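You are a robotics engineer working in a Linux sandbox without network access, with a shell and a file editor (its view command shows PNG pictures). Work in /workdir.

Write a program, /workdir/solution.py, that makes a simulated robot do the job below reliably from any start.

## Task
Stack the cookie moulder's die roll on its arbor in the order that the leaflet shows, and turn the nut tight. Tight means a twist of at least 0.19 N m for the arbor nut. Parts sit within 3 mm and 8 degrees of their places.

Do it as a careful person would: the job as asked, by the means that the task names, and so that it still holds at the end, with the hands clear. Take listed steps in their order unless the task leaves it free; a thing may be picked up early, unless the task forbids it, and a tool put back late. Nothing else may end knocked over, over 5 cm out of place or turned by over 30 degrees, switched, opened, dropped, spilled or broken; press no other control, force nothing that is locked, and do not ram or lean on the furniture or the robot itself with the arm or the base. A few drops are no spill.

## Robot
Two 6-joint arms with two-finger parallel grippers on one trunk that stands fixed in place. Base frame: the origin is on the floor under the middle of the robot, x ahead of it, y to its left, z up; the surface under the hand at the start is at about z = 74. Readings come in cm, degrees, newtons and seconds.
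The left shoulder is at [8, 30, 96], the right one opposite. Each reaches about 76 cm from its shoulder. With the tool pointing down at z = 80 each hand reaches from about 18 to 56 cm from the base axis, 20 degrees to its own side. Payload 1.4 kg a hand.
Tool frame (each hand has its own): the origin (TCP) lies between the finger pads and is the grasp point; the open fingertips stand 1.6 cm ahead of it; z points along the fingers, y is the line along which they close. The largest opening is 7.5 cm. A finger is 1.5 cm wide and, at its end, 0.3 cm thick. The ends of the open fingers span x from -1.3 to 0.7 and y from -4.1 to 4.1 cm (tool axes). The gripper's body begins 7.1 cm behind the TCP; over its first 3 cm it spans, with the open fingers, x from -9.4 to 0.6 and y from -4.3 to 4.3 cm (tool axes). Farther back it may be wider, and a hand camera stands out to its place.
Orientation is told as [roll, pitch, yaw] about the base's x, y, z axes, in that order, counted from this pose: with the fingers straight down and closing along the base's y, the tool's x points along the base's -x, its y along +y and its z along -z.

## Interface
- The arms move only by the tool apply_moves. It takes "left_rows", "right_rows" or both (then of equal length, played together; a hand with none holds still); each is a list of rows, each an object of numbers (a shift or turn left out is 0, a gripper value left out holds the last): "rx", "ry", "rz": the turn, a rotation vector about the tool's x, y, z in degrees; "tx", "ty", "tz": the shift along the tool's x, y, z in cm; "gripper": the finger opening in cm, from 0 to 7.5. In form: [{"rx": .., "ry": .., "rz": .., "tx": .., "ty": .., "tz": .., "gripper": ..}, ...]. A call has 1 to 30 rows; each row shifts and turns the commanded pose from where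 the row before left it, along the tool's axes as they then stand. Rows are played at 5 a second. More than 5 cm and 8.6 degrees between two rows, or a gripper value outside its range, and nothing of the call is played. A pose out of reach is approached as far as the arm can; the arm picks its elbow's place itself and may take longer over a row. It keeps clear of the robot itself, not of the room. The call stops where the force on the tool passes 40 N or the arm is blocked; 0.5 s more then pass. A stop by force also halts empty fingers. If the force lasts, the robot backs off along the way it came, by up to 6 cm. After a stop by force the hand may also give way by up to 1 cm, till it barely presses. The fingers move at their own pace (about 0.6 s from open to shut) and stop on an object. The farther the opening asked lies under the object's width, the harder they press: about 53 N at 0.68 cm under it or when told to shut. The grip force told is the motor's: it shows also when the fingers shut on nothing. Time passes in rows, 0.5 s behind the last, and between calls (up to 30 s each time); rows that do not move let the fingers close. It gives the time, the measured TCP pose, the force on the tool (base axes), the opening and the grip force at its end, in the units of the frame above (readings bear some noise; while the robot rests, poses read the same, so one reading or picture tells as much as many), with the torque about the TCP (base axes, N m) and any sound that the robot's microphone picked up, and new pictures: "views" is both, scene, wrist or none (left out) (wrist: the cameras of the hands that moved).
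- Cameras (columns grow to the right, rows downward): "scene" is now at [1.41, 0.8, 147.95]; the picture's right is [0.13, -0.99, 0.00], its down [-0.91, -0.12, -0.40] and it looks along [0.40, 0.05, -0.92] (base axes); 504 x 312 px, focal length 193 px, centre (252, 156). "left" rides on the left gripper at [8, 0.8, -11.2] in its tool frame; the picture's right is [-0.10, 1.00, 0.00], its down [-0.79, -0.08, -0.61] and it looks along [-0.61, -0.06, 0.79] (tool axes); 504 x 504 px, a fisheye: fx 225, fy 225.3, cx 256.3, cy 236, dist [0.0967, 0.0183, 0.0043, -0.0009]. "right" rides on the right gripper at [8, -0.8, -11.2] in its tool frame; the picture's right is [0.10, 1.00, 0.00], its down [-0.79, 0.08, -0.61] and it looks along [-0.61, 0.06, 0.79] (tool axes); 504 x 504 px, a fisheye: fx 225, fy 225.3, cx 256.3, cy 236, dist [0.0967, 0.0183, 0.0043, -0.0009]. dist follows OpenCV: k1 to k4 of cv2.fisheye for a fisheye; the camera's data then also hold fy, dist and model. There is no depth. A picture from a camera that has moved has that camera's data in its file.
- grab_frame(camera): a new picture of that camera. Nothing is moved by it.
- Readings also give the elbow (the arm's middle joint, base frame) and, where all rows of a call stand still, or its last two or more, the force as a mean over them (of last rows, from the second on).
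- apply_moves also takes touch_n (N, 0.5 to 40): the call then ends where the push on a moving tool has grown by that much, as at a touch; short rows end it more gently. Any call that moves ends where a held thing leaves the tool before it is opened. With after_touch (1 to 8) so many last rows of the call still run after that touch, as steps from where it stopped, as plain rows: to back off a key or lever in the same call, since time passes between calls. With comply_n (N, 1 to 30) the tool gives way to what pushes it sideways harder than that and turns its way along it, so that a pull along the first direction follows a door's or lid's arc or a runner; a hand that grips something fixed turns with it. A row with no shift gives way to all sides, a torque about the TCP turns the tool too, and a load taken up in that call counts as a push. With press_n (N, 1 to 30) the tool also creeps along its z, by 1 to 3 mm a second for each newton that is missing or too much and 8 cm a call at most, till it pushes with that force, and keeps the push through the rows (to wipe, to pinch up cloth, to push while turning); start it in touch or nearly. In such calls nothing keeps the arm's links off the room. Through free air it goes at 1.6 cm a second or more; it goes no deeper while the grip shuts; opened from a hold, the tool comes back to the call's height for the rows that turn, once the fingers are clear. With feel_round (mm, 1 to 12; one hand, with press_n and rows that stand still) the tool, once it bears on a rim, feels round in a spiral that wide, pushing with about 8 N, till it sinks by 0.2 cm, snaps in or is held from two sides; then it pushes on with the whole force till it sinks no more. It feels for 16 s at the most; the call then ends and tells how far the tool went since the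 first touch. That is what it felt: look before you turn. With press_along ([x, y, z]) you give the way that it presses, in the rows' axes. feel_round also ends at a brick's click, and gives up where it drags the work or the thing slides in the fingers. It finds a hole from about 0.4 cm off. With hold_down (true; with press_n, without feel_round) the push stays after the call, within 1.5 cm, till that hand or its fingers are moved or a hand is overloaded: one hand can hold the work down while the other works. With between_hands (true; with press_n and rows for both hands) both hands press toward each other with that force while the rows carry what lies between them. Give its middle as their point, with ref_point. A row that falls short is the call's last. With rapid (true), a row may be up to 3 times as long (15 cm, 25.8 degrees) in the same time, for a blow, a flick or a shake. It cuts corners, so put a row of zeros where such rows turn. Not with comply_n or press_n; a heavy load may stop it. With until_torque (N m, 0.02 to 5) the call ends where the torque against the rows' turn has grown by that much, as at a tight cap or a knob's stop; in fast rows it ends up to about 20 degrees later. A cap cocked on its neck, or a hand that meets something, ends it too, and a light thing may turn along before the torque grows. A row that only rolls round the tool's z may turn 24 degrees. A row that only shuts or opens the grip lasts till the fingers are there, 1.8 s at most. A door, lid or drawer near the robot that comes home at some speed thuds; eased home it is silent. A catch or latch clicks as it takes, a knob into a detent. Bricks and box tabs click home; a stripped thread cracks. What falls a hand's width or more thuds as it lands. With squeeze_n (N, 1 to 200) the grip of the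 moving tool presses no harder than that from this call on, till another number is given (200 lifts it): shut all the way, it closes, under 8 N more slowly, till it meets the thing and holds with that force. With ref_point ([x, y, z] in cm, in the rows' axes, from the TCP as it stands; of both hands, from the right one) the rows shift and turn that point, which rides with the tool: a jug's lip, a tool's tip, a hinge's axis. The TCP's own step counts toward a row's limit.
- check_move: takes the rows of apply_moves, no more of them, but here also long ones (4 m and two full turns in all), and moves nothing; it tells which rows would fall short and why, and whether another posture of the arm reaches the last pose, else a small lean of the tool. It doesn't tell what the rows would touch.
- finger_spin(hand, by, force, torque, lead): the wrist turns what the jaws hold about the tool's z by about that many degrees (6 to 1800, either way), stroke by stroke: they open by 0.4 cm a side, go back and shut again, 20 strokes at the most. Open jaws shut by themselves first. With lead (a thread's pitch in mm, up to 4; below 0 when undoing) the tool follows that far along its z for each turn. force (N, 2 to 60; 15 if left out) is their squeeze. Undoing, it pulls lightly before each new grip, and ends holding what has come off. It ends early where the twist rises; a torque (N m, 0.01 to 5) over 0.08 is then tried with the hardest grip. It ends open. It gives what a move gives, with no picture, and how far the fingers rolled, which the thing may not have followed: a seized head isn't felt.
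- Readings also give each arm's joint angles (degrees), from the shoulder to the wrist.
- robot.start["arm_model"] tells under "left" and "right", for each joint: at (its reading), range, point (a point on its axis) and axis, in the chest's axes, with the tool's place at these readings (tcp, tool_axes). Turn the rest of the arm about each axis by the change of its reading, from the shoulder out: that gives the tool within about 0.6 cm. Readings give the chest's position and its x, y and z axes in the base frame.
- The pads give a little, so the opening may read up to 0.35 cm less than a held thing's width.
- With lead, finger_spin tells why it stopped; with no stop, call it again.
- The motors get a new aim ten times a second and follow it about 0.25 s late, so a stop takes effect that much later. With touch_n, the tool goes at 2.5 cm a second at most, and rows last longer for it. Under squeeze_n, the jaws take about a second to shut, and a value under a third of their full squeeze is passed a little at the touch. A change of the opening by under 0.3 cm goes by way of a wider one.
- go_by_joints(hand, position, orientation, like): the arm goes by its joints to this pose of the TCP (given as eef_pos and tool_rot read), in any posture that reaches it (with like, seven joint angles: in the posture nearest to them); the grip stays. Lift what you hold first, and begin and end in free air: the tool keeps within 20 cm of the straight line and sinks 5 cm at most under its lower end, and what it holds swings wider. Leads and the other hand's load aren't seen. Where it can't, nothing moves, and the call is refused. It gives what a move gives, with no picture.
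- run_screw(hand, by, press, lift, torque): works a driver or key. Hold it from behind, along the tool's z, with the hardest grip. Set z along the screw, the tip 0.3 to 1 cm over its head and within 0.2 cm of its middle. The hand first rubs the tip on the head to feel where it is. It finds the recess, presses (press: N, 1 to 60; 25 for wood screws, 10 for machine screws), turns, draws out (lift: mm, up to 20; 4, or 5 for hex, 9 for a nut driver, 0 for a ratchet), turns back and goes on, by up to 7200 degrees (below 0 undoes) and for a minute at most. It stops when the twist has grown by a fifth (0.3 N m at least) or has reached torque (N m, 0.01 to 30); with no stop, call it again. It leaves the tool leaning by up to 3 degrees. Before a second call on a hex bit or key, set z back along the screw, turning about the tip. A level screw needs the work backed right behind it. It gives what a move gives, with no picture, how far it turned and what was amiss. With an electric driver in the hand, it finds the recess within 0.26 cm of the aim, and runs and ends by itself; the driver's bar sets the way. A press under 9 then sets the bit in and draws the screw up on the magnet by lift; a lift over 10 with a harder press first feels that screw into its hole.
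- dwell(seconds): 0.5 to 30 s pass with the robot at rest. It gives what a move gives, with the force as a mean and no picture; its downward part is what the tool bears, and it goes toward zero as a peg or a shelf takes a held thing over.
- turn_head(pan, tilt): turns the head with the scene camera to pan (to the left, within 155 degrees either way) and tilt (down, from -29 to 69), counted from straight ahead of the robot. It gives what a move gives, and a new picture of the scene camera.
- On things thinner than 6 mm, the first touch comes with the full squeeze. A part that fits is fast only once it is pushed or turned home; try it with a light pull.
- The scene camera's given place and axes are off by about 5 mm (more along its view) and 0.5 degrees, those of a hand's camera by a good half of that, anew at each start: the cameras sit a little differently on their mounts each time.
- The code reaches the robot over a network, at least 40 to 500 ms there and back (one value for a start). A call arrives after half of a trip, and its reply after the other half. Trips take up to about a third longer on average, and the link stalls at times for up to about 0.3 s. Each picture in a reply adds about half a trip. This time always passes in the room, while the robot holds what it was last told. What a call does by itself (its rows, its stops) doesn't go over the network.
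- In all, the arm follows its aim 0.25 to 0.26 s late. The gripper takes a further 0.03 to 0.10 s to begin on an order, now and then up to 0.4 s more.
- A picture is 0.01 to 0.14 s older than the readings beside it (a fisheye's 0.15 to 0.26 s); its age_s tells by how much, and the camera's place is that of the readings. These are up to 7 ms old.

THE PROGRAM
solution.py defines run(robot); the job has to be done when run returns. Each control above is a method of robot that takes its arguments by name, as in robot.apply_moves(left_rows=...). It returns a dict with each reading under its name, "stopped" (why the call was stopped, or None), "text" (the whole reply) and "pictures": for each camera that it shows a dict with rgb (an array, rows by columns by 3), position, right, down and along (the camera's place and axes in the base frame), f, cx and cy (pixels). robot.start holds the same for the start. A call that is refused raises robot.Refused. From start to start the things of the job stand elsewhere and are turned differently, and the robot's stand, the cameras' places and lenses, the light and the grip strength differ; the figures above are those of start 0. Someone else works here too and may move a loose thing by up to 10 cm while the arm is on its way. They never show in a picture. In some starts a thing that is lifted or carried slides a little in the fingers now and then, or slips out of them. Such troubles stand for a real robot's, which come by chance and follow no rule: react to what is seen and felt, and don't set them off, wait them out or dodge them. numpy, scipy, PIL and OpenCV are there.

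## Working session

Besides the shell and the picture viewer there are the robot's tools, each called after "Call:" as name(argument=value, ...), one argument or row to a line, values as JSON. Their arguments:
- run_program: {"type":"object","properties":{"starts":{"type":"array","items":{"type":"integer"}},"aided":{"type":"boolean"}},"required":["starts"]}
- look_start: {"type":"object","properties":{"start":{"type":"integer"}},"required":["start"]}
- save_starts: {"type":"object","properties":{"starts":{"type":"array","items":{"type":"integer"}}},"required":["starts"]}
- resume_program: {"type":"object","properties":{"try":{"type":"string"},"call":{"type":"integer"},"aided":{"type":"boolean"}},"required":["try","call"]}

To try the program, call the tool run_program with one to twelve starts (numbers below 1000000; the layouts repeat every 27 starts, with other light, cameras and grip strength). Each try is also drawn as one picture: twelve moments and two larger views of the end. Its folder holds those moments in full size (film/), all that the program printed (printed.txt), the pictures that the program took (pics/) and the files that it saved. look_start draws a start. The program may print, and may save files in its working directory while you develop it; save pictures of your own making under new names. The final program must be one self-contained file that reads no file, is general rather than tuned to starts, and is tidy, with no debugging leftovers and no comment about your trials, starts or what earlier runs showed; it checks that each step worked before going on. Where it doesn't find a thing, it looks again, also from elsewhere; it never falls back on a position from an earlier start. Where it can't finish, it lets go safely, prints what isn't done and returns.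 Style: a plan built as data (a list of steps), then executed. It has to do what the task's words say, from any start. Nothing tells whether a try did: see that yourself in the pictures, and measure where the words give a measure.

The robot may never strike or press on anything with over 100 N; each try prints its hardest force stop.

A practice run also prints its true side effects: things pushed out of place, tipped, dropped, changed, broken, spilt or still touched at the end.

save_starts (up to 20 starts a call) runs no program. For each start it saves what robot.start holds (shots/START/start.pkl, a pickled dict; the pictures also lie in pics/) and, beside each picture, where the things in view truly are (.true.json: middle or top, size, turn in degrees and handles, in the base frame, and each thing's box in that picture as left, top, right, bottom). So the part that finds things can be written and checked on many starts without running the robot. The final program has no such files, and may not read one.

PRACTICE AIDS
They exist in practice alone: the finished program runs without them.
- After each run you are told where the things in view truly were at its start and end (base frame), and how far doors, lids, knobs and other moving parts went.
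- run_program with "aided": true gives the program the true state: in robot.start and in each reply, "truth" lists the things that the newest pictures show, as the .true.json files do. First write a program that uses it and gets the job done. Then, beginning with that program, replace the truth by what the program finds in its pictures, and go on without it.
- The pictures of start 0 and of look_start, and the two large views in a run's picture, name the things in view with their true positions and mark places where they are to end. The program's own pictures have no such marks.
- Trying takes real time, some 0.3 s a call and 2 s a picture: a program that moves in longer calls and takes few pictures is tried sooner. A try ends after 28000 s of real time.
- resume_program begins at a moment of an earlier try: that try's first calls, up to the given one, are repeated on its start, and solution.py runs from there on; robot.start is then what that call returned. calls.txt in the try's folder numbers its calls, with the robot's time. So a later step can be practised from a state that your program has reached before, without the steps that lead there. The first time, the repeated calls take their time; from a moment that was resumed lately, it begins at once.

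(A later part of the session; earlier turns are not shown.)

```bash
cd /workdir; cat src/70_job.py
```

```text
# ---------------------------------------------------------------- the job's steps

Grasp = namedtuple("Grasp", "cost arm thing azimuth tilt opening")
Stroke = namedtuple("Stroke", "cost arm grip first last")

FINGERTIP = np.array([(0.7, 0, 1.5), (-0.1, 0, 1.6)])
NUT_RESTS = STUD_TOP - 0.7      # the nut's height on the stud before its thread takes
NUT_OPENING = 2 * NUT.radius + 1.5
SQUEEZE = 40                    # N; the fingers slip on the nut before its thread is harmed
AWKWARD = 9.5                   # the cost of a grasp that is too close for comfort
TIGHT = 0.3                     # N m beyond the joints' friction; the task asks for 0.19


def grasp_pose(part, pose, azimuth, tilt):
    """The tool's pose on a level part: fingers at its rim, leaning `tilt` from the `azimuth` side."""
    facing_way = turn(np.asarray(azimuth, float)[..., None] * Z) @ turn(-tilt * Y) @ FINGERS_DOWN
    depth = min(part.height - max(part.under - 0.15, 0.2), 2.0)
    pinch = np.array([-0.1, 0, 1.1]) if depth < 1.5 else np.array([-0.3, 0, 0.5])
    lowest = carry(turn(-tilt * Y) @ FINGERS_DOWN, FINGERTIP - pinch)[:, 2].min()
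    return shift(pose[:3, 3] + (part.height - depth - lowest) * Z) @ facing_way @ shift(-pinch)


def opening_for(part):
    return min(2 * part.radius + 2.2, OPEN)


def hover_height(part, grip):
    """How high a held part has to be for the hand's camera to see the stud's tip under it."""
    eye = carry(inverse(grip), CAMERA)
    return STUD_TOP + 0.9 + (part.radius + STUD_RADIUS) * eye[2] / (length(eye[:2]) - part.radius)


def longest_run(flags):
    """The slice of the longest stretch of true flags."""
    edges = np.flatnonzero(np.diff(np.r_[0, flags, 0])).reshape(-1, 2)
    return slice(*max(edges, key=np.ptp, default=(0, 0)))


class Job:
    def __init__(self, robot):
        self.robot, self.bench = robot, None
        self.arms = [Arm(robot, side) for side in SIDES]
        self.order, self.pan = [], 0
        self.spots, self.mistaken, self.failed = [], [], []
        self.surveyed = False

    # -------- getting about

    def travel(self, arm, goal):
        """Take the arm to these joint angles, clear of everything."""
        for margin in (3.0, 2.0, 1.2, 0.4):
            way = self.bench.route(arm, goal, margin)
            if way is not None:
                return arm.sweep(way)
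        raise Trouble(f"there is no free way for the {arm.side} arm")

    def park(self, but=None):
        for arm in self.arms:
            if arm is not but and not arm.parked:
                self.travel(arm, PARKED)

    def call_up(self, arm):
        """Make room for this arm, and see that its readings are corrected."""
        self.park(but=arm)
        if not arm.sighted and self.lookout(arm, 0) is not None:
            self.view_arbor(arm, 0)

    def on_arbor(self, grip, height, yaw):
        """The tool's pose that holds a part on the arbor's axis."""
        return self.bench.arbor @ shift(height * Z) @ turn(np.asarray(yaw, float)[..., None] * Z) @ inverse(grip)

    def held_at(self, arm, grip):
        """The pose in the arbor's frame of what is held with this grip."""
        return inverse(self.bench.arbor) @ arm.tool @ grip

    def astride(self, arm, grip):
        """How far off the arbor's axis, and how high on it, is what is held with this grip."""
        x, y, z = self.held_at(arm, grip)[:3, 3]
        return math.hypot(x, y), z

    def arbor_costs(self, arm, part, grip, yaws):
        """How awkward it is to put a part on at each of these yaws."""
        hover, low = (arm.angles_for(self.on_arbor(grip, height, yaws))
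                      for height in (hover_height(part, grip), STUD_TOP - 6))
        return 0.02 * np.abs(hover[:, 5]) + 20 / np.maximum(np.minimum(leeway(hover), leeway(low)), 0.1)

    # -------- looking

    def head_view(self, pan):
        return Picture(self.robot.turn_head(pan=pan, tilt=62)["pictures"]["scene"])

    def sight_arbor(self, arm, picture):
        """Correct the arm's readings, and the picture's pose, by where the picture shows the arbor."""
        for rough in ((False, True) if arm.sighted else (True,)):
            fit = fit_arbor(picture, self.bench.arbor, self.bench.stack, rough)
            if fit.found > 0.55:
                arm.correct(self.bench.arbor @ inverse(fit.pose) @ arm.tool)
                picture.pose = arm.tool @ arm.mount
                return picture
        raise Unseen("the arbor is not to be made out")

    def sight_load(self, arm, picture):
        """See how the part sits in the fingers."""
        part, grip = arm.load
        fit = fit_held(picture, part, arm.tool, grip)
        if fit.found < 0.5:
            raise Unseen(f"the {part.name} is not to be made out in the hand")
        arm.load = Load(part, inverse(arm.tool) @ fit.pose)
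        hide_part(picture, part, fit.pose)

    def sight_loose(self, arm, thing, expected, reach):
        """The pose of a loose part before the hand, sought within `reach` of the expected one."""
        fit = fit_loose(arm.look(), thing.part, expected, reach)
        if fit.found < (0.46 if thing.part is SPACER else 0.57):
            self.mistaken.append(thing)
            self.bench.forget(thing)
            raise Unseen(f"the {thing.part.name} is not where it was")
        return fit.pose

    def lookout(self, arm, aside):
        """Joint angles from which the hand's camera overlooks the arbor, or None."""
        foot = self.bench.arbor[:3, 3]
        facing_way = shift(foot + (STUD_TOP + 5) * Z) @ turn(heading(foot - shoulder(arm.side)) * Z)
        for tilt in (20, 25, 30, 35, 40, 45):
            tool = facing_way @ shift([-2, aside, 0]) @ turn(-3 * aside * Z) @ turn(-tilt * Y) @ FINGERS_DOWN
            angles = arm.angles_for(tool)
            if leeway(angles) > 5 and self.bench.clearance(arm, angles)[0] > 2:
                return angles
        return None

    def view_arbor(self, arm, aside):
        self.travel(arm, self.lookout(arm, aside))
        return self.sight_arbor(arm, arm.look())

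    def hand_views(self):
        """Pictures of the arbor and the bench round it from the hands, the nearer hand first."""
        for arm in sorted(self.arms, key=lambda arm: length(arm.tool[:3, 3] - self.bench.arbor[:3, 3])):
            for aside in (0, 12, -12):
                if self.lookout(arm, aside) is not None:
                    self.park(but=arm)
                    with suppress(Unseen):
                        yield self.view_arbor(arm, aside)

    def clear_view(self):
        for arm in self.arms:
            arm.anchor()
            arm.glide(shift(max(BENCH_Z + STUD_TOP + 5 - arm.tool[2, 3], 0) * Z) @ arm.tool, 2.5)
            arm.sweep([arm.angles, PARKED])

    def find_kit(self):
        """Find the arbor and the leaflet behind it, and read the order of the parts."""
        for self.pan in (0, -25, 25, -55, 55):
            picture = self.head_view(self.pan)
            leaflet = find_leaflet(picture, find_arbor(picture, np.arange(-90, 90, 5)).pose)
            arbor = find_arbor(picture, heading(leaflet.pose[:2, 0]) + span(4, 2))
            rings = read_leaflet(picture, leaflet.pose)
            if arbor.found > 0.65 and leaflet.found > 0.42 and rings:
                self.bench = Bench(arbor.pose, leaflet.pose)
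                self.order = [part for _, part in sorted({**PANELS, **rings}.items())]
                return
        raise Trouble("the arbor and its leaflet are not to be found")

    def sure_of(self, part):
        return any(thing.part is part and thing.score > SURE_SCORE for thing in self.bench.loose)

    def survey(self):
        """Find the parts that are still loose; where the head's view leaves doubt, look from the hands too."""
        wanted = self.order[len(self.bench.stack):]
        sightings = [thing._replace(score=min(thing.score, SURE_SCORE + 0.02)) for thing in self.bench.loose]
        self.park()
        for views, picture in enumerate(chain([self.head_view(self.pan)], self.hand_views()), 1):
            for count, part in enumerate(self.bench.stack):
                hide_part(picture, part, self.bench.arbor @ shift(seat(self.bench.stack[:count]) * Z))
            for thing in find_parts(picture, self.bench):
                misses = sum(other.part is thing.part and apart(thing, other) < 1.5 for other in self.mistaken)
                sightings.append(thing._replace(score=thing.score - 0.2 * misses))
            self.bench.loose = choose_parts(sightings, wanted)
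            all_seen = sum(thing.score > FAIR_SCORE for thing in self.bench.loose) == len(wanted)
            if self.sure_of(wanted[0]) and (all_seen or views > 2):
                break
        if not any(thing.part is wanted[0] for thing in self.bench.loose):
            raise Trouble(f"the {wanted[0].name} is not to be found")
        self.spots = self.spots or [thing.pose[:2, 3] for thing in self.bench.loose]
        self.surveyed = True

    # -------- picking up and setting down

    def grasps(self, bench, thing, for_arbor=True):
        """The ways to take a loose part, and with `for_arbor` only those in which it can go on the arbor."""
        part, pose, _ = thing
        for arm, tilt in product(self.arms, range(10, 46, 5)):
            azimuths = heading(pose[:3, 3] - shoulder(arm.side)) + span(100, 5)
            tools = grasp_pose(part, pose, azimuths, tilt)
            postures = np.array([arm.angles_for(tools @ shift(-back * Z)) for back in (0, 3.5, 7)])
            rooms = leeway(postures).min(0)
            costs = 0.1 * abs(tilt - 20) + 0.015 * np.abs(postures[0, :, 5]) + 20 / np.maximum(rooms, 1)
            if for_arbor:
                costs += np.sort(self.arbor_costs(arm, part, inverse(tools[0]) @ pose, span(180, 10)))[5]
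            usable = (rooms > 4) & (costs < 15)
            if not usable.any():
                continue
            camera_gap = carry(tools[0], CAMERA_BALL[:3])[2] - CAMERA_BALL[3] - BENCH_Z
            for opening, cramp in ((opening_for(part), 0), (2 * part.radius + 1.2, 1.5)):
                gaps = np.min([bench.clearance(arm, angles[usable], opening, but=thing, floor=0)
                               for angles in postures], 0)
                for azimuth, cost, gap in zip(azimuths[usable], costs[usable], np.minimum(gaps, camera_gap)):
                    if gap > -0.3:
                        yield Grasp(cost + cramp + 6 / np.clip(gap + 0.4, 0.1, 4), arm, thing, azimuth, tilt, opening)

    def best_grasp(self, things, for_arbor):
        """The handiest grasp on one of these things, by an arm that is at work and unlike those that failed."""
        def burden(grasp):
            alike = sum(other.arm is grasp.arm and apart(other.thing, grasp.thing) < 2
                        and abs(other.azimuth - grasp.azimuth) < 25 for other in self.failed)
            return grasp.cost + 3 * alike + 1.5 * grasp.arm.parked

        return min((grasp for thing in things for grasp in self.grasps(self.bench, thing, for_arbor)),
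                   key=burden, default=None)

    def hardship(self, thing):
        """The cost of the best grasp on a loose part by the time its turn has come."""
        turn_of_part = len(self.order) - 1 - self.order[::-1].index(thing.part)
        later = Bench(self.bench.arbor, self.bench.leaflet, self.order[:turn_of_part])
        return min((grasp.cost for grasp in self.grasps(later, thing)), default=np.inf)

    def make_room(self):
        """Move the parts that the growing stack would wall in to where they can be got at."""
        for _ in range(3):
            if not self.surveyed:
                self.survey()
            grasp = self.best_grasp([thing for thing in self.bench.loose if self.hardship(thing) > AWKWARD], False)
            if grasp is None or grasp.cost > self.hardship(grasp.thing) - 3:
                return
            self.set_down(self.pick(grasp))

    def fetch(self, part):
        """Pick a part up for the arbor, first moving it if it lies where that can't be done."""
        for _ in range(2):
            if not self.surveyed or not self.sure_of(part):
                self.survey()
            things = [thing for thing in self.bench.loose if thing.part is part]
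            grasp = self.best_grasp(things, True)
            if grasp:
                return self.pick(grasp)
            grasp = self.best_grasp(things, False)
            if grasp:
                self.set_down(self.pick(grasp))
        raise Trouble(f"neither hand can get at the {part.name}")

    def pick(self, grasp):
        _, arm, thing, azimuth, tilt, opening = grasp
        part, pose, _ = thing
        self.call_up(arm)
        self.failed.append(grasp)
        arm.grip(opening)
        self.travel(arm, arm.angles_for(grasp_pose(part, pose, azimuth, tilt) @ shift(-7 * Z)))
        pose = self.sight_loose(arm, thing, pose, 2.5)
        arm.glide(grasp_pose(part, pose, azimuth, tilt) @ shift(-2.5 * Z), 1.5, free=True)
        pose = self.sight_loose(arm, thing, pose, 0.6)
        goal = grasp_pose(part, pose, azimuth, tilt)
        arm.glide(shift(0.1 * Z) @ goal, 0.7)
        arm.settle(goal, 0.15, 2)
        grip = inverse(arm.tool) @ pose
        grip[1, 3] = 0
        arm.grip(0, squeeze_n=SQUEEZE)
        if not arm.holds(part):
            raise Trouble(f"the fingers missed the {part.name}")
        arm.load = Load(part, grip)
        self.bench.forget(thing)
        arm.glide(shift(1.5 * Z) @ arm.tool @ shift(-5 * Z), 1.0)
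        self.failed.pop()
        return arm

    def set_down(self, arm):
        """Set the held part on a free piece of the bench, one from which it can go on the arbor if there is any."""
        part, grip = arm.load
        ways = []
        for one, other in combinations_with_replacement(self.spots, 2):
            place = standing(*(one + other) / 2)
            tools = place @ turn(span(180, 15)[:, None] * Z) @ inverse(grip)
            low, high = (arm.angles_for(shift(rise * Z) @ tools) for rise in (0, 5))
            gaps = self.bench.clearance(arm, low, opening_for(part), arm.load, floor=0)
            rooms = np.minimum(np.minimum(leeway(low), leeway(high)) / 6, gaps)
            if rooms.max() > 1:
                ways.append((12 / rooms.max(), Loose(part, place), tools[np.argmax(rooms)]))
        if not ways:
            raise Trouble(f"there is no room to set the {part.name} down")
        ways = sorted(ways, key=lambda way: way[0])[:12]
        tool = min(ways, key=lambda way: way[0] + min(self.hardship(way[1]), 99))[2]
        self.travel(arm, arm.angles_for(shift(5 * Z) @ tool))
        arm.glide(shift(-0.3 * Z) @ tool, 0.5)
        self.bench.loose.append(Loose(part, arm.tool @ grip, LEAST_SCORE + 0.2))
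        arm.load, self.surveyed = None, False
        arm.grip(opening_for(part))
        arm.glide(shift(5 * Z) @ tool, 1.5)

    # -------- putting parts on

    def hover(self, arm):
        """Bring the held part over the stud, and tell the yaw at which it is to go on."""
        part = arm.load.part
        yaws = np.arange(30, 360, 60) if part.hexed else span(180, 5)
        yaw = yaws[np.argmin(self.arbor_costs(arm, part, arm.load.grip, yaws))]
        for aside in (0, 3.5, -3.5):
            def goal():
                return self.on_arbor(arm.load.grip, hover_height(*arm.load), yaw) @ shift(aside * Y)

            with suppress(Unseen):
                for _ in range(3):
                    self.travel(arm, arm.checked(goal()))
                    picture = arm.look()
                    self.sight_load(arm, picture)
                    self.sight_arbor(arm, picture)
                    if length((goal() - arm.tool)[:3, 3]) < 0.9 and lean(self.held_at(arm, arm.load.grip)) < 2.5:
                        return yaw
        raise Trouble(f"the {part.name} cannot be lined up with the stud")

    def slide_on(self, arm):
        """Lead the held part down the shaft as far as the hand can go, and let it slide home."""
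        yaw = self.hover(arm)
        part, grip = arm.load
        arm.glide(self.on_arbor(grip, STUD_TOP + 0.6, yaw), 0.6, free=True)
        arm.settle(self.on_arbor(grip, STUD_TOP + 0.4, yaw), 0.12, 4)
        heights, tip = np.arange(STUD_TOP, 0, -0.1), carry(self.bench.arbor, STUD_TOP * Z)
        clear = [carry(inverse(self.on_arbor(grip, height, yaw)), tip)[2] > -6.1 for height in heights]
        lowest = max(heights[clear].min(), seat(self.bench.stack) + 0.1)
        for height in np.linspace(STUD_TOP, lowest, math.ceil((STUD_TOP - lowest) / 1.4) + 1)[1:]:
            for twist in (0, 3, -3, 7, -7, 12, -12, 20, -20, 30, -30):
                arm.glide(self.on_arbor(grip, height, yaw + twist), 0.45)
                off_axis, reached = self.astride(arm, grip)
                if off_axis > 1.3:
                    raise Trouble(f"the {part.name} is pushed aside")
                if reached < height + 0.6:
                    yaw += twist
                    break
            else:
                raise Trouble(f"the {part.name} sticks on the arbor")
        self.leave_on(arm)
        arm.grip(opening_for(part))
        arm.glide(self.on_arbor(grip, hover_height(part, grip), yaw), 1.5)

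    def find_stud(self, arm, yaw):
        """Lower the nut till it drops onto the stud, and tell its grip then.

        The camera is least sure of the nut's distance, so further tries go nearer and farther.
        """
        toward_camera = unit(carry(inverse(arm.load.grip), CAMERA) * [1, 1, 0])
        for nearer in (0, 0.2, -0.2, 0, 0.4, -0.4):
            grip = arm.load.grip @ shift(nearer * toward_camera)
            arm.glide(self.on_arbor(grip, STUD_TOP + 0.6, yaw), 0.5, free=True)
            arm.settle(self.on_arbor(grip, STUD_TOP + 0.4, yaw), 0.1, 6)
            arm.glide(self.on_arbor(grip, NUT_RESTS - 0.2, yaw), 0.2)
            off_axis, height = self.astride(arm, arm.load.grip)
            if off_axis < 0.7 and height < NUT_RESTS + 0.35:
                return grip
            arm.glide(shift((STUD_TOP + 1 - height) * Z) @ arm.tool, 0.5)
        raise Trouble("the nut does not go onto the stud")

    def start_nut(self, arm):
        """Set the nut on the stud and turn it till its thread has taken."""
        yaw = self.hover(arm)
        grip = self.find_stud(arm, yaw)
        self.leave_on(arm)
        path = arm.angles_for(self.on_arbor(grip, NUT_RESTS - 0.1, yaw - np.arange(0, 91, 7.5)))
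        path = path[:max(np.cumprod(leeway(path) > 3).sum(), 1)]
        arm.follow(path)
        arm.grip(opening_for(NUT))
        arm.follow(path[::-1])
        arm.glide(self.on_arbor(grip, hover_height(NUT, grip), yaw))

    def leave_on(self, arm):
        self.bench.stack.append(arm.load.part)
        arm.load = None

    def stacked_height(self, arm=None):
        """How high on the arbor its last part is seen, first by this arm from where it is; None if nowhere."""
        pictures = self.hand_views()
        if arm:
            with suppress(Unseen):
                pictures = chain([self.sight_arbor(arm, arm.look())], pictures)
        for picture in islice(pictures, 4):
            fit = fit_stacked(picture, self.bench.arbor, self.bench.stack)
            if fit.found > 0.6:
                return (inverse(self.bench.arbor) @ fit.pose)[2, 3]
        return None

    def put_on(self, panel_number):
        """Put the part of one of the leaflet's panels on the arbor, and see that it is there."""
        stack, below = self.bench.stack, self.order[:panel_number - 2]
        part, arm = self.order[len(below)], None
        if len(stack) == len(below):
            arm = next((arm for arm in self.arms if arm.load), None) or self.fetch(part)
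            (self.start_nut if part is NUT else self.slide_on)(arm)
        height = self.stacked_height(arm)
        if height is None:
            stack.pop()
            raise Trouble(f"the {part.name} is not on the arbor")
        if height > (NUT_RESTS if part is NUT else seat(below)) + 0.45:
            raise Trouble(f"the {part.name} has not gone home")

    # -------- turning the nut

    def strokes(self, height):
        """The ways to turn the nut: with which arm and grip, and between which yaws."""
        yaws = np.arange(270, -270, -7.5)
        for arm, tilt in product(self.arms, range(10, 46, 5)):
            grip = inverse(grasp_pose(NUT, np.eye(4), 0, tilt))
            low, high = (arm.angles_for(self.on_arbor(grip, height + rise, yaws)) for rise in (-1, 3))
            room = np.minimum(leeway(low), leeway(high))
            free = longest_run((room > 4) & (self.bench.clearance(arm, low) > 0.3))
            spare = max(free.stop - free.start - 24, 0)
            chosen = yaws[free][spare // 2:][:24]
            if len(chosen) > 5:
                cost = 0.1 * abs(tilt - 15) + 240 / len(chosen) + 20 / room[free].max()
                yield Stroke(cost, arm, grip, chosen[0], chosen[-1])

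    def swing(self, stroke, height, yaw, **options):
        """Turn the hand about the arbor to this yaw."""
        _, arm, grip, first, last = stroke
        middle = (first + last) / 2
        now = middle + wrap(heading(self.held_at(arm, grip)[:2, 0]) - middle)
        yaws = np.linspace(now, yaw, int(abs(yaw - now) / 7.8) + 2)[1:]
        arm.follow(arm.checked(self.on_arbor(grip, height, yaws)), **options)

    def tighten(self):
        """Turn the nut down stroke by stroke till it is tight, and see that it sits on the collar."""
        home, height = seat(self.bench.stack[:-1]), self.stacked_height()
        stroke = min(self.strokes(height or home), key=lambda stroke: stroke.cost, default=None)
        if height is None or stroke is None:
            raise Trouble("the nut is out of sight or reach")
        _, arm, grip, first, last = stroke
        middle = (first + last) / 2
        self.call_up(arm)
        arm.grip(NUT_OPENING)
        self.travel(arm, arm.checked(self.on_arbor(grip, height + 3, middle)))
        self.sight_arbor(arm, arm.look())
        arm.glide(self.on_arbor(grip, height + 0.1, middle), 0.6, free=True)
        arm.settle(self.on_arbor(grip, height, middle), 0.12, 4)
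        for _ in range(int(11 * 360 / (first - last))):
            self.swing(stroke, height, first, free=True, opening=NUT_OPENING)
            height = max(height - PITCH * (first - last) / 360, home)
            try:
                self.swing(stroke, height, last, opening=0, squeeze_n=SQUEEZE, until_torque=0.25)
                may_be_tight = height == home
            except Stopped:
                may_be_tight = True
            if not arm.holds(NUT):
                raise Trouble("the fingers missed the nut")
            if may_be_tight and all(self.nut_twist(stroke, height) > TIGHT for _ in range(2)):
                break
        else:
            raise Trouble("the nut does not come tight")
        arm.grip(NUT_OPENING)
        arm.glide(self.on_arbor(grip, height + 3, middle))
        height = self.stacked_height(arm)
        if height is None or height > home + 0.3:
            raise Trouble("the nut does not sit on the collar")

    def nut_twist(self, stroke, height):
        """The most that the nut resists some short turns, beyond the twist of such a turn with open fingers."""
        arm, middle, twists = stroke.arm, (stroke.first + stroke.last) / 2, []
        self.swing(stroke, height, middle + 18, free=True, opening=NUT_OPENING)
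        self.swing(stroke, height, middle + 12)
        idle = arm.torque[2]
        arm.grip(0, squeeze_n=SQUEEZE)
        for ahead in (6, 0, -6, -12):
            self.swing(stroke, height, middle + ahead)
            twists.append(arm.torque[2] - idle)
        arm.ease()
        return max(twists)

    # -------- when a step goes wrong

    def recover(self, keep_hold):
        """Free the hand that was at work, keeping a held part only if `keep_hold`, and look anew."""
        self.surveyed = False
        for arm in self.arms:
            if arm.parked and not arm.load:
                continue
            arm.anchor()
            if arm.load:
                off_axis, height = self.astride(arm, arm.load.grip)
                over_arbor = off_axis < 4
                if arm.holds(arm.load.part):
                    if over_arbor:
                        arm.glide(shift(max(STUD_TOP + 1.5 - height, 0) * Z) @ arm.tool, 0.7)
                    if not keep_hold:
                        self.set_down(arm)
                    continue
                if over_arbor:
                    self.leave_on(arm)
                arm.load = None
            arm.grip(max(arm.opening + 1.5, NUT_OPENING))


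# ---------------------------------------------------------------- the plan

Step = namedtuple("Step", "name action arguments", defaults=[()])

PLAN = [Step("take the hands out of the head's view", Job.clear_view),
        Step("find the arbor and read the leaflet", Job.find_kit),
        Step("find the loose parts", Job.survey),
        Step("free the parts that the stack would wall in", Job.make_room),
        *(Step(f"put on the part of panel {number}", Job.put_on, (number,)) for number in range(2, 11)),
        Step("turn the nut tight", Job.tighten),
        Step("take the hands clear", Job.park)]
TRIES = 6


def run(robot):
    job = Job(robot)
    for done, step in enumerate(PLAN):
        for attempt in range(TRIES):
            try:
                if attempt:
                    job.recover(keep_hold=attempt % 2 == 1)
                step.action(job, *step.arguments)
                break
            except (Trouble, robot.Refused) as trouble:
                print(f"{step.name}: {trouble}")
        else:
            with suppress(Trouble, robot.Refused):
                job.recover(keep_hold=False)
                job.park()
            print("Not done:", "; ".join(step.name for step in PLAN[done:]))
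            return
    print("The die roll is stacked and its nut is tight.")
```

```bash
cd /workdir; cat src/10_geometry.py src/20_pictures.py
```

```text
"""Stack the cookie moulder's die roll on its arbor and turn the nut tight.

Lengths are in cm, angles in degrees, poses are 4 x 4 matrices in the base frame.
"""
import math
from collections import namedtuple
from contextlib import suppress
from itertools import chain, combinations_with_replacement, islice, product

import cv2
import numpy as np
from scipy.ndimage import maximum_filter
from scipy.optimize import least_squares, linear_sum_assignment
from scipy.sparse.csgraph import dijkstra
from scipy.spatial.transform import Rotation

# ---------------------------------------------------------------- the kit

# `face` is the top face's radius, `under` the height at which the full radius begins, and `bore`
# the hole's radius (to the flats if it is hexed).
Part = namedtuple("Part", "name radius face height under bore hexed")
GEAR = Part("drive gear", 2.87, 2.72, 1.6, 0.0, 0.9, True)
SPACER = Part("spacer", 2.08, 2.02, 1.2, 0.0, 1.0, False)
BLUE = Part("blue die ring", 2.79, 2.78, 3.0, 0.0, 0.88, True)
WHITE = Part("white die ring", 2.79, 2.78, 3.0, 0.0, 0.88, True)
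GREEN = Part("green die ring", 2.79, 2.78, 3.0, 0.0, 0.88, True)
COLLAR = Part("end collar", 2.48, 2.46, 1.4, 0.0, 0.82, False)
NUT = Part("arbor nut", 1.68, 1.615, 2.0, 0.75, 0.485, False)

# The leaflet's panels 2 to 10 each add a part. Which die ring goes where is read off the leaflet.
PANELS = {2: GEAR, 3: SPACER, 5: SPACER, 7: SPACER, 9: COLLAR, 10: NUT}
RING_PANELS = (4, 6, 8)

# The arbor, in heights over its foot. The shaft's corners point along the plate's x.
PLATE_HALF, PLATE_TOP = (3.83, 4.33), 0.62
BOLT_HALF, BOLT_TOP, BOLT_RADIUS = (3.0, 3.5), 1.1, 0.48
BOSS_RADIUS, BOSS_TOP = 1.96, 2.2
SHAFT_RADIUS, SHAFT_TOP = 0.87, 15.85
NECK_RADIUS, NECK_TOP = 0.74, 17.1
STUD_RADIUS, STUD_FOOT, STUD_TOP = 0.39, 17.55, 19.5
PITCH = 0.15
BENCH_Z = 74.0

# The leaflet is a sheet that leans back; its frame lies in the middle of its lower edge, x to the back.
LEAFLET_LEAN, LEAFLET_TOP = 30.0, 26.5

# ---------------------------------------------------------------- poses

X, Y, Z = np.eye(3)
FINGERS_DOWN = np.diag([-1.0, 1.0, -1.0, 1.0])


def shift(offset):
    """The pose (or stack of poses) that only shifts."""
    offset = np.asarray(offset, float)
    pose = np.tile(np.eye(4), offset.shape[:-1] + (1, 1))
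    pose[..., :3, 3] = offset
    return pose


def turn(vector):
    """The pose (or stack of poses) that only turns, by a rotation vector."""
    vector = np.asarray(vector, float)
    pose = np.tile(np.eye(4), vector.shape[:-1] + (1, 1))
    matrices = Rotation.from_rotvec(vector.reshape(-1, 3), degrees=True).as_matrix()
    pose[..., :3, :3] = matrices.reshape(vector.shape[:-1] + (3, 3))
    return pose


def turn_about(point, vector):
    return shift(point) @ turn(vector) @ shift(-np.asarray(point, float))


def turn_of(pose):
    return Rotation.from_matrix(pose[:3, :3]).as_rotvec(degrees=True)


def inverse(pose):
    return np.linalg.inv(pose)


def carry(pose, points):
    """Points of a pose's own frame, told in the outer frame."""
    return np.asarray(points, float) @ np.swapaxes(pose[..., :3, :3], -1, -2) + (
        pose[..., None, :3, 3] if pose.ndim > 2 else pose[:3, 3])


def length(vector):
    return np.linalg.norm(vector, axis=-1)


def unit(vector):
    return vector / np.maximum(length(vector), 1e-9)[..., None]


def heading(vector):
    return math.degrees(math.atan2(vector[1], vector[0]))


def wrap(angle, period=360.0):
    return (angle + period / 2) % period - period / 2


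def lean(pose):
    """The angle between a pose's z and the vertical."""
    return math.degrees(math.acos(np.clip(pose[2, 2], -1, 1)))


def span(reach, step):
    count = int(round(reach / step))
    return np.arange(-count, count + 1) * step


def grid(*axes):
    return np.stack(np.meshgrid(*axes, indexing="ij"), -1).reshape(-1, len(axes))


def standing(x, y, yaw=0.0):
    """The pose of a thing that stands on the bench."""
    return shift([x, y, BENCH_Z]) @ turn(yaw * Z)


# ---------------------------------------------------------------- pictures and outlines

# Points on a thing's edges. Seen along `ahead`, the thing lies to the left; `lit` is +1 where it is
# the brighter side, -1 where it is the darker one and 0 where either may be.
Outline = namedtuple("Outline", "points ahead lit weight")
Fit = namedtuple("Fit", "pose found")


def joined(outlines):
    return Outline(*(np.concatenate(field) for field in zip(*outlines)))


def only(outline, keep):
    return Outline(*(field[keep] for field in outline))


def polyline(corners, per_side, lit=0, weight=1.0):
    corners = np.asarray(corners, float)
    sides = np.diff(corners, axis=0)
    along = (np.arange(per_side) + 0.5) / per_side
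    points = (corners[:-1, None] + along[:, None] * sides[:, None]).reshape(-1, 3)
    count = len(points)
    return Outline(points, np.repeat(unit(sides), per_side, 0), np.full(count, lit), np.full(count, weight))


def corners_round(radii, angles, z):
    angles = np.radians(angles)
    return np.stack([radii * np.cos(angles), radii * np.sin(angles), np.full(len(angles), z)], -1)


def circle(radius, z, count, lit=0, weight=1.0, centre=(0, 0, 0)):
    corners = corners_round(radius / math.cos(math.pi / count), np.linspace(0, 360, count + 1), z)
    return polyline(corners + centre, 1, lit, weight)


def flanks(radius, low, high, eye, count, weight=1.0):
    """The two sides of an upright cylinder, as the eye sees them."""
    out = math.degrees(math.acos(min(radius / max(length(eye[:2]), 1e-6), 1.0)))
    sides = []
    for angle, heights in ((heading(eye) + out, (low, high)), (heading(eye) - out, (high, low))):
        sides.append(polyline([corners_round(radius, [angle], z)[0] for z in heights], count, 0, weight))
    return joined(sides)


def facing(outline, eye):
    """The stretch of a level outline that lies on the eye's side."""
    return only(outline, np.sum(np.cross(outline.ahead, Z) * (eye - outline.points), -1) > 0)


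def unhidden(outline, eye, cylinders):
    """What the upright cylinders (radius, low, high) on the z axis leave to be seen."""
    sight = eye - outline.points
    keep = np.ones(len(sight), bool)
    for radius, low, high in cylinders:
        enter, leave = ((z - outline.points[:, 2]) / sight[:, 2] for z in (low, high))
        nearest = -np.sum(outline.points[:, :2] * sight[:, :2], -1) / np.sum(sight[:, :2] ** 2, -1)
        nearest = np.clip(nearest, np.maximum(enter, 0), np.maximum(leave, 0))
        distance = length((outline.points + nearest[:, None] * sight)[:, :2])
        keep &= (leave < 0.005) | (distance > radius + 0.12)
    return only(outline, keep)


def part_outline(part, eye, turned=True):
    """A part's edges; with `turned` false, only what doesn't depend on how it is turned."""
    dark = 0 if part is SPACER else -1
    if part.hexed and turned:
        corners = corners_round(part.bore / math.cos(math.pi / 6), np.arange(30, 391, 60), part.height)
        bore = polyline(corners, 4, dark)
    else:
        bore = circle(part.bore * (1.05 if part.hexed else 1), part.height, 20, dark)
    if part is GEAR and turned:
        angles = (np.arange(25)[:, None] * 15 + [-4.2, -2.2, 2.2, 4.2]).ravel()[:97]
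        teeth = polyline(corners_round(np.resize([2.58, 2.83, 2.83, 2.58], 97), angles, part.height), 1, 0, 0.6)
        return joined([bore, teeth, flanks(part.radius, 0, part.height, eye, 4)])
    return joined([bore, circle(part.face, part.height, 48),
                   facing(circle(part.radius, part.under, 28, 0, 0.4), eye),
                   flanks(part.radius, part.under, part.height, eye, 3, 0.5)])


def stack_cylinders(stack):
    """The arbor and the parts on it as (radius, low, high)."""
    cylinders = [(BOSS_RADIUS, PLATE_TOP, BOSS_TOP), (SHAFT_RADIUS, BOSS_TOP, STUD_FOOT),
                 (STUD_RADIUS, STUD_FOOT, STUD_TOP)]
    for count, part in enumerate(stack):
        cylinders.append((part.radius, seat(stack[:count]), seat(stack[:count + 1])))
    return cylinders


def seat(stack):
    """The height over the arbor's foot at which the next part comes to sit."""
    return BOSS_TOP + sum(part.height for part in stack)


def foot_outline(eye, stack):
    corners = np.array([(1, 1), (-1, 1), (-1, -1), (1, -1), (1, 1)])
    pieces = [polyline(np.c_[corners * PLATE_HALF, np.full(5, PLATE_TOP)], 10, 0, 0.4)]
    pieces += [circle(BOLT_RADIUS, BOLT_TOP, 10, 1, 1.0, (x, y, 0)) for x, y in corners[:4] * BOLT_HALF]
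    if not stack:
        pieces.append(circle(BOSS_RADIUS, BOSS_TOP - 0.15, 20, 1, 0.6))
    return unhidden(joined(pieces), eye, stack_cylinders(stack))


def top_outline(eye, stack):
    """What is still bare of stud, neck and shaft, and the rims of the uppermost smooth, wide parts."""
    hiders = stack_cylinders(stack)
    rims = [unhidden(circle(part.radius, seat(stack[:count + 1]), 40, 0, 0.6), eye, hiders)
            for count, part in enumerate(stack) if part not in (GEAR, SPACER, NUT)]
    if NUT in stack:
        return joined(rims[-2:])
    bare = joined([circle(STUD_RADIUS - 0.02, STUD_TOP, 14, 0, 1.2),
                   flanks(STUD_RADIUS + 0.02, STUD_FOOT, STUD_TOP, eye, 6),
                   facing(circle(STUD_RADIUS + 0.1, STUD_FOOT, 16), eye),
                   facing(circle(NECK_RADIUS, NECK_TOP, 20), eye),
                   flanks(NECK_RADIUS, SHAFT_TOP, NECK_TOP, eye, 3),
                   facing(circle(SHAFT_RADIUS, SHAFT_TOP, 16, 0, 0.6), eye),
                   flanks(SHAFT_RADIUS, SHAFT_TOP - 6, SHAFT_TOP, eye, 8, 0.7)])
    return joined([only(bare, bare.points[:, 2] > seat(stack) + 0.3)] + rims[-1:])


def finger_outline(opening):
    """The two fingers' edges in the tool frame, as the hand's camera sees them."""
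    edge = np.array([(0.6, 1.65, -3.3), (0.6, 0.75, -1), (0.6, 0.5, 0), (0.6, 0.35, 1.2), (0.6, 0.15, 1.45),
                     (-0.1, 0, 1.5), (-0.8, 0, 1), (-1.55, 0, 0), (-3.1, 0, -2)]) + opening / 2 * Y
    return joined([polyline(edge, 4, -1), polyline((edge * [1, -1, 1])[::-1], 4, -1)])


class Picture:
    """A camera's picture and the means to lay outlines over it."""

    def __init__(self, shot, pose=None):
        if pose is None:
            pose = shift(shot["position"])
            axes = np.array([shot["right"], shot["down"], shot["along"]]).T
            pose[:3, :3] = Rotation.from_matrix(axes).as_matrix()
        self.pose = pose
        self.focal = np.array([shot["f"], shot.get("fy", shot["f"])])
        self.centre = np.array([shot["cx"], shot["cy"]], float)
        self.bend = shot["dist"] if shot.get("model") == "fisheye" else None
        self.rgb = cv2.GaussianBlur(np.asarray(shot["rgb"], np.float32), (0, 0), 0.5)
        self.clear = np.zeros(self.rgb.shape[:2], np.uint8)
        self.clear[2:-2, 2:-2] = 1
        if self.bend is not None:
            rows, columns = np.indices(self.clear.shape)
            self.clear[np.hypot(columns - self.centre[0], rows - self.centre[1]) > 1.2 * self.focal[0]] = 0
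        self.slopes = {}

    def eye(self, pose):
        """Where the camera is in a thing's own frame."""
        return (inverse(pose) @ self.pose)[:3, 3]

    def pixels(self, points):
        seen = (np.asarray(points, float) - self.pose[:3, 3]) @ self.pose[:3, :3]
        if self.bend is None:
            return seen[..., :2] / np.maximum(seen[..., 2:], 1e-3) * self.focal + self.centre
        off_axis = np.maximum(np.hypot(seen[..., 0], seen[..., 1]), 1e-9)
        angle = np.arctan2(off_axis, seen[..., 2])
        bent = angle * np.polyval([*self.bend[::-1], 1.0], angle ** 2)
        return seen[..., :2] * (bent / off_axis)[..., None] * self.focal + self.centre

    def hide(self, points):
        """Leave out what lies behind the hull of these points."""
        hull = cv2.convexHull(np.round(self.pixels(points)).astype(np.int32))
        cv2.fillConvexPoly(self.clear, hull, 0)
        cv2.polylines(self.clear, [hull], True, 0, 3)

    def cells(self, pixels):
        """Row and column of the nearest pixel."""
        return (np.clip(pixels[..., 1] + 0.5, 0, self.clear.shape[0] - 1).astype(int),
                np.clip(pixels[..., 0] + 0.5, 0, self.clear.shape[1] - 1).astype(int))

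    def sees(self, points):
        return self.clear[self.cells(self.pixels(points))] > 0

    def sample(self, pixels):
        table = np.atleast_2d(pixels[..., 0]).astype(np.float32), np.atleast_2d(pixels[..., 1]).astype(np.float32)
        found = cv2.remap(self.rgb, *table, cv2.INTER_LINEAR, borderMode=cv2.BORDER_REPLICATE)
        return found.reshape(pixels.shape[:-1] + (3,))

    def colours(self, points):
        return self.sample(self.pixels(points))

    def trace(self, outline, poses):
        """An outline's pixels, and the direction into the thing at each."""
        pixels = self.pixels(carry(poses, outline.points))
        ahead = unit(self.pixels(carry(poses, outline.points + 0.01 * outline.ahead)) - pixels)
        return pixels, ahead[..., ::-1] * [1, -1]

    def scores(self, outline, poses, blur):
        """For each pose, how well the outline runs along edges of the picture (at most 1)."""
        if blur not in self.slopes:
            smooth = np.log(cv2.GaussianBlur(self.rgb, (0, 0), blur) + 25)
            scale = (blur + 0.7) / 8 * self.clear[..., None]
            self.slopes[blur] = [cv2.Sobel(smooth, -1, *order) * scale for order in ((1, 0), (0, 1))]
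        results = []
        for first in range(0, len(poses), 2000):
            pixels, inward = self.trace(outline, poses[first:first + 2000])
            right, down = (slope[self.cells(pixels)] for slope in self.slopes[blur])
            across = right * inward[..., :1] + down * inward[..., 1:]
            along = right * inward[..., 1:] - down * inward[..., :1]
            rise = np.where(outline.lit == 0, length(across), outline.lit * across.sum(-1) / math.sqrt(3))
            results.append((np.tanh(rise / 0.2) - 0.7 * np.tanh(length(along) / 0.2)) @ outline.weight)
        return np.concatenate(results) / outline.weight.sum()

    def best(self, outline, poses, blur):
        return poses[np.argmax(self.scores(outline, poses, blur))]

    def contenders(self, outline, poses, blur, unlikely):
        """The few best poses that lie apart in the picture, each with its merit."""
        merits = self.scores(outline, poses, blur) - unlikely
        marks = self.pixels(carry(poses, outline.points.mean(0, keepdims=True)))[:, 0]
        for _ in range(4):
            best = np.argmax(merits)
            yield merits[best] - unlikely[best], poses[best]
            merits[length(marks - marks[best]) < 3.5] = -np.inf

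    def edges(self, pixels, inward, lit, reach):
        """How far inward of each pixel the nearest good edge lies, and its contrast."""
        steps = span(reach + 1.5, 0.25)
        profile = self.sample(pixels[:, None] + steps[:, None] * inward[:, None])
        change, steps = profile[:, 6:] - profile[:, :-6], steps[3:-3]
        rise = np.where(lit[:, None] == 0, length(change), lit[:, None] * change.sum(-1) / math.sqrt(3))
        crest = (rise >= maximum_filter(rise, (1, 5))) & (np.abs(steps) <= reach) & (rise > 0)
        merit = crest * np.sqrt(np.abs(rise)) * np.exp(-0.5 * (steps / reach) ** 2)
        rows, peak = np.arange(len(rise)), np.argmax(merit, 1)
        height = np.where(crest[rows, peak], rise[rows, peak], 0)
        mass = np.maximum(rise - 0.6 * height[:, None], 0) * (np.abs(steps - steps[peak, None]) <= 1)
        offset = mass @ steps / np.maximum(mass.sum(1), 1e-6)
        return offset, height / (profile[rows, peak + 3].mean(-1) + 25)

    def fit(self, outline_at, start, doubt, expected=None, reaches=(3, 2.5, 2, 1.5, 1.5, 1.2)):
        """Lay an outline onto the picture's edges.

        `doubt` tells how far the pose may turn about, and shift along, the axes of `expected`.
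        """
        pose, expected = start, start if expected is None else expected
        nudges = np.array([turn(0.01 * axis) for axis in (X, Y, Z)] + [shift(0.01 * axis) for axis in (X, Y, Z)])
        stiffness = np.diag(1 / np.square(doubt, dtype=float))
        found = 0.0
        for reach in reaches:
            whole = outline_at(self.eye(pose))
            outline = only(whole, self.sees(carry(pose, whole.points)))
            if len(outline.points) < 0.35 * len(whole.points):
                return Fit(pose, 0.0)
            pixels, inward = self.trace(outline, pose)
            offset, contrast = self.edges(pixels, inward, outline.lit, reach)
            moves = self.pixels(carry(pose @ nudges, outline.points)) - pixels
            slope = np.sum(moves * inward, -1).T / 0.01
            trust = outline.weight * np.clip(contrast / 0.15, 0, 1) ** 2 / 0.5 ** 2
            away = inverse(expected) @ pose
            away, step = np.r_[turn_of(away), away[:3, 3]], np.zeros(6)
            for _ in range(5):
                weight = trust / (1 + ((offset - slope @ step) / (0.3 * reach)) ** 2)
                step = np.linalg.solve(slope.T * weight @ slope + stiffness,
                                       slope.T * weight @ offset - stiffness @ away)
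            pose = pose @ shift(step[3:]) @ turn(step[:3])
            found = np.average((np.abs(offset - slope @ step) < 0.8) & (contrast > 0.05), weights=outline.weight)
        return Fit(pose, found)


def fit_foot(picture, expected, stack, rough, doubt):
    """The arbor's pose by its foot alone."""
    eye, foot = picture.pose[:3, 3], expected[:3, 3]
    sight = unit(foot - eye)
    across = unit(np.cross(sight, Z))
    axes = np.array([across, np.cross(sight, across), sight])
    swing, roll, stretch = (11, 9, 0.08) if rough else (3.5, 2.5, 0.03)
    turns = turn_about(eye, grid(span(swing, 0.5), span(swing, 0.5), span(roll, 3 if rough else 2.5)) @ axes)
    poses = np.concatenate([turns @ shift(k * (foot - eye)) @ expected for k in span(stretch, stretch)])
    start = picture.best(foot_outline(picture.eye(expected), stack), poses, 1.6)
    return picture.fit(lambda at: foot_outline(at, stack), start, doubt, expected).pose


def fit_arbor(picture, expected, stack, rough):
    """The arbor's pose in a hand camera's picture; `rough` widens the search for a first look."""
    doubt, slant = ((4, 4, 6, 2, 2, 2), 6) if rough else ((0.8, 0.8, 2, 1, 1, 1), 2)
    leans = grid(span(1.5 * slant, 0.2), span(1.5 * slant, 0.2), [0])
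    if rough or picture.sees(carry(expected, foot_outline(picture.eye(expected), stack).points)).mean() > 0.5:
        pieces, poses = (top_outline, foot_outline), fit_foot(picture, expected, stack, rough, doubt) @ turn(leans)
    else:
        pieces, poses = (top_outline,), expected @ shift(0.5 * leans)
    fits = []
    for merit, start in picture.contenders(top_outline(picture.eye(expected), stack), poses, 0.9,
                                           0.1 * (length(leans) / slant) ** 2):
        pose = picture.fit(lambda eye: joined([piece(eye, stack) for piece in pieces]), start, doubt, expected,
                           (2, 1.5, 1.2, 1.2)).pose
        found = [picture.fit(lambda eye: piece(eye, stack), pose, np.full(6, 1e-3), reaches=(1.2,)).found
                 for piece in pieces]
        fits.append((merit + found[0], Fit(pose, min(found))))
    return max(fits, key=lambda fit: fit[0])[1]


def fit_part(picture, part, expected, offsets, unlikely, doubt):
    """A part's pose in a hand camera's picture, sought at these offsets from the expected one."""
    def plain(eye):
        return part_outline(part, eye, turned=False)

    fits = [(merit, picture.fit(plain, start, doubt, expected, (2.5, 2, 1.5, 1.2, 1.2)))
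            for merit, start in picture.contenders(plain(picture.eye(expected)), expected @ offsets, 1.2, unlikely)]
    fit = max(fits, key=lambda fit: fit[0] + fit[1].found)[1]
    if not part.hexed:
        return fit
    spins = turn(span(30, 1)[:, None] * Z)
    shifts = shift(grid(span(0.1, 0.05), span(0.1, 0.05), [0]))
    spin, nudge = divmod(np.argmax(picture.scores(part_outline(part, picture.eye(fit.pose)),
                                                  (fit.pose @ shifts @ spins[:, None]).reshape(-1, 4, 4), 0.7)),
                         len(shifts))
    return picture.fit(lambda eye: part_outline(part, eye), fit.pose @ shifts[nudge] @ spins[spin],
                       (*doubt[:2], 10, *doubt[3:]), expected @ spins[spin], (1.5, 1.5, 1.2, 1.2))


def fit_held(picture, part, tool, grip):
    """The pose of a part in the fingers, where it may have slid down or tipped."""
    across = grip[1, :3]
    moves = grid(span(0.9, 0.3), span(0.1, 0.1), np.arange(0.6, -min(part.height, 2.2), -0.1), span(9, 3))
    slides = shift(moves[:, :3] @ [np.cross(across, Z), across, Z])
    tips = turn_about(part.height / 2 * Z, moves[:, 3:] * across)
    unlikely = length(moves * [0.2, 0, 0.12, 0.03]) ** 2
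    return fit_part(picture, part, tool @ grip, slides @ tips, unlikely, (1.5, 1.5, 3, 0.5, 0.5, 1))


def fit_loose(picture, part, expected, reach):
    """The pose of a part on the bench, sought within `reach` of the expected one."""
    moves = grid(span(reach, 0.15), span(reach, 0.15), span(0.6, 0.3 if reach < 1 else 0.6))
    return fit_part(picture, part, expected, shift(moves), 0.05 * (length(moves) / reach) ** 2, (0.7, 0.7, 1, 2, 2, 1))


def fit_stacked(picture, arbor, stack):
    """How high on the arbor the last part of the stack is."""
    part, low = stack[-1], seat(stack[:-1])

    def outline_at(eye):
        rim = part_outline(part, eye)
        return unhidden(only(rim, length(rim.points[:, :2]) > part.bore + 0.5), eye, [(part.bore, 0, part.height + 4)])

    heights = np.arange(low - 0.8, STUD_TOP + 0.3, 0.1)
    poses = arbor @ shift(heights[:, None] * Z)
    scores = np.concatenate([picture.scores(outline_at(picture.eye(batch[0])), batch, 0.8)
                             for batch in np.array_split(poses, 6)])
    return picture.fit(outline_at, poses[np.argmax(scores)], (0.3, 0.3, 2, 0.04, 0.04, 0.5), reaches=(2, 1.5, 1.2))


def fit_fingers(picture, tool, opening):
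    """Where the tool truly is before its own camera."""
    outline = finger_outline(opening)
    start = picture.best(outline, tool @ shift(grid(span(0.7, 0.1), span(0.7, 0.1), span(0.6, 0.2))), 1.2)
    return picture.fit(lambda eye: outline, start, (0.3, 0.3, 0.3, 0.3, 0.3, 0.3), tool)


def hide_part(picture, part, pose):
    picture.hide(carry(pose, np.concatenate([circle(part.radius, z, 16).points for z in (0, part.height)])))


def hide_hand(picture, tool, opening):
    finger = np.array([(0.6, 0.4, 1.5), (-0.8, 0, 1.1), (-0.1, 0, 1.55), (-6, 0, -6), (0.6, 2.6, -5.5), (0.6, 0, -7)])
    for side in (1, -1):
        picture.hide(carry(tool, (finger + opening / 2 * Y) * [1, side, 1]))
    picture.hide(carry(tool, grid([-9, 0.6], [-5, 0, 5], [-6.6, -16])))
```

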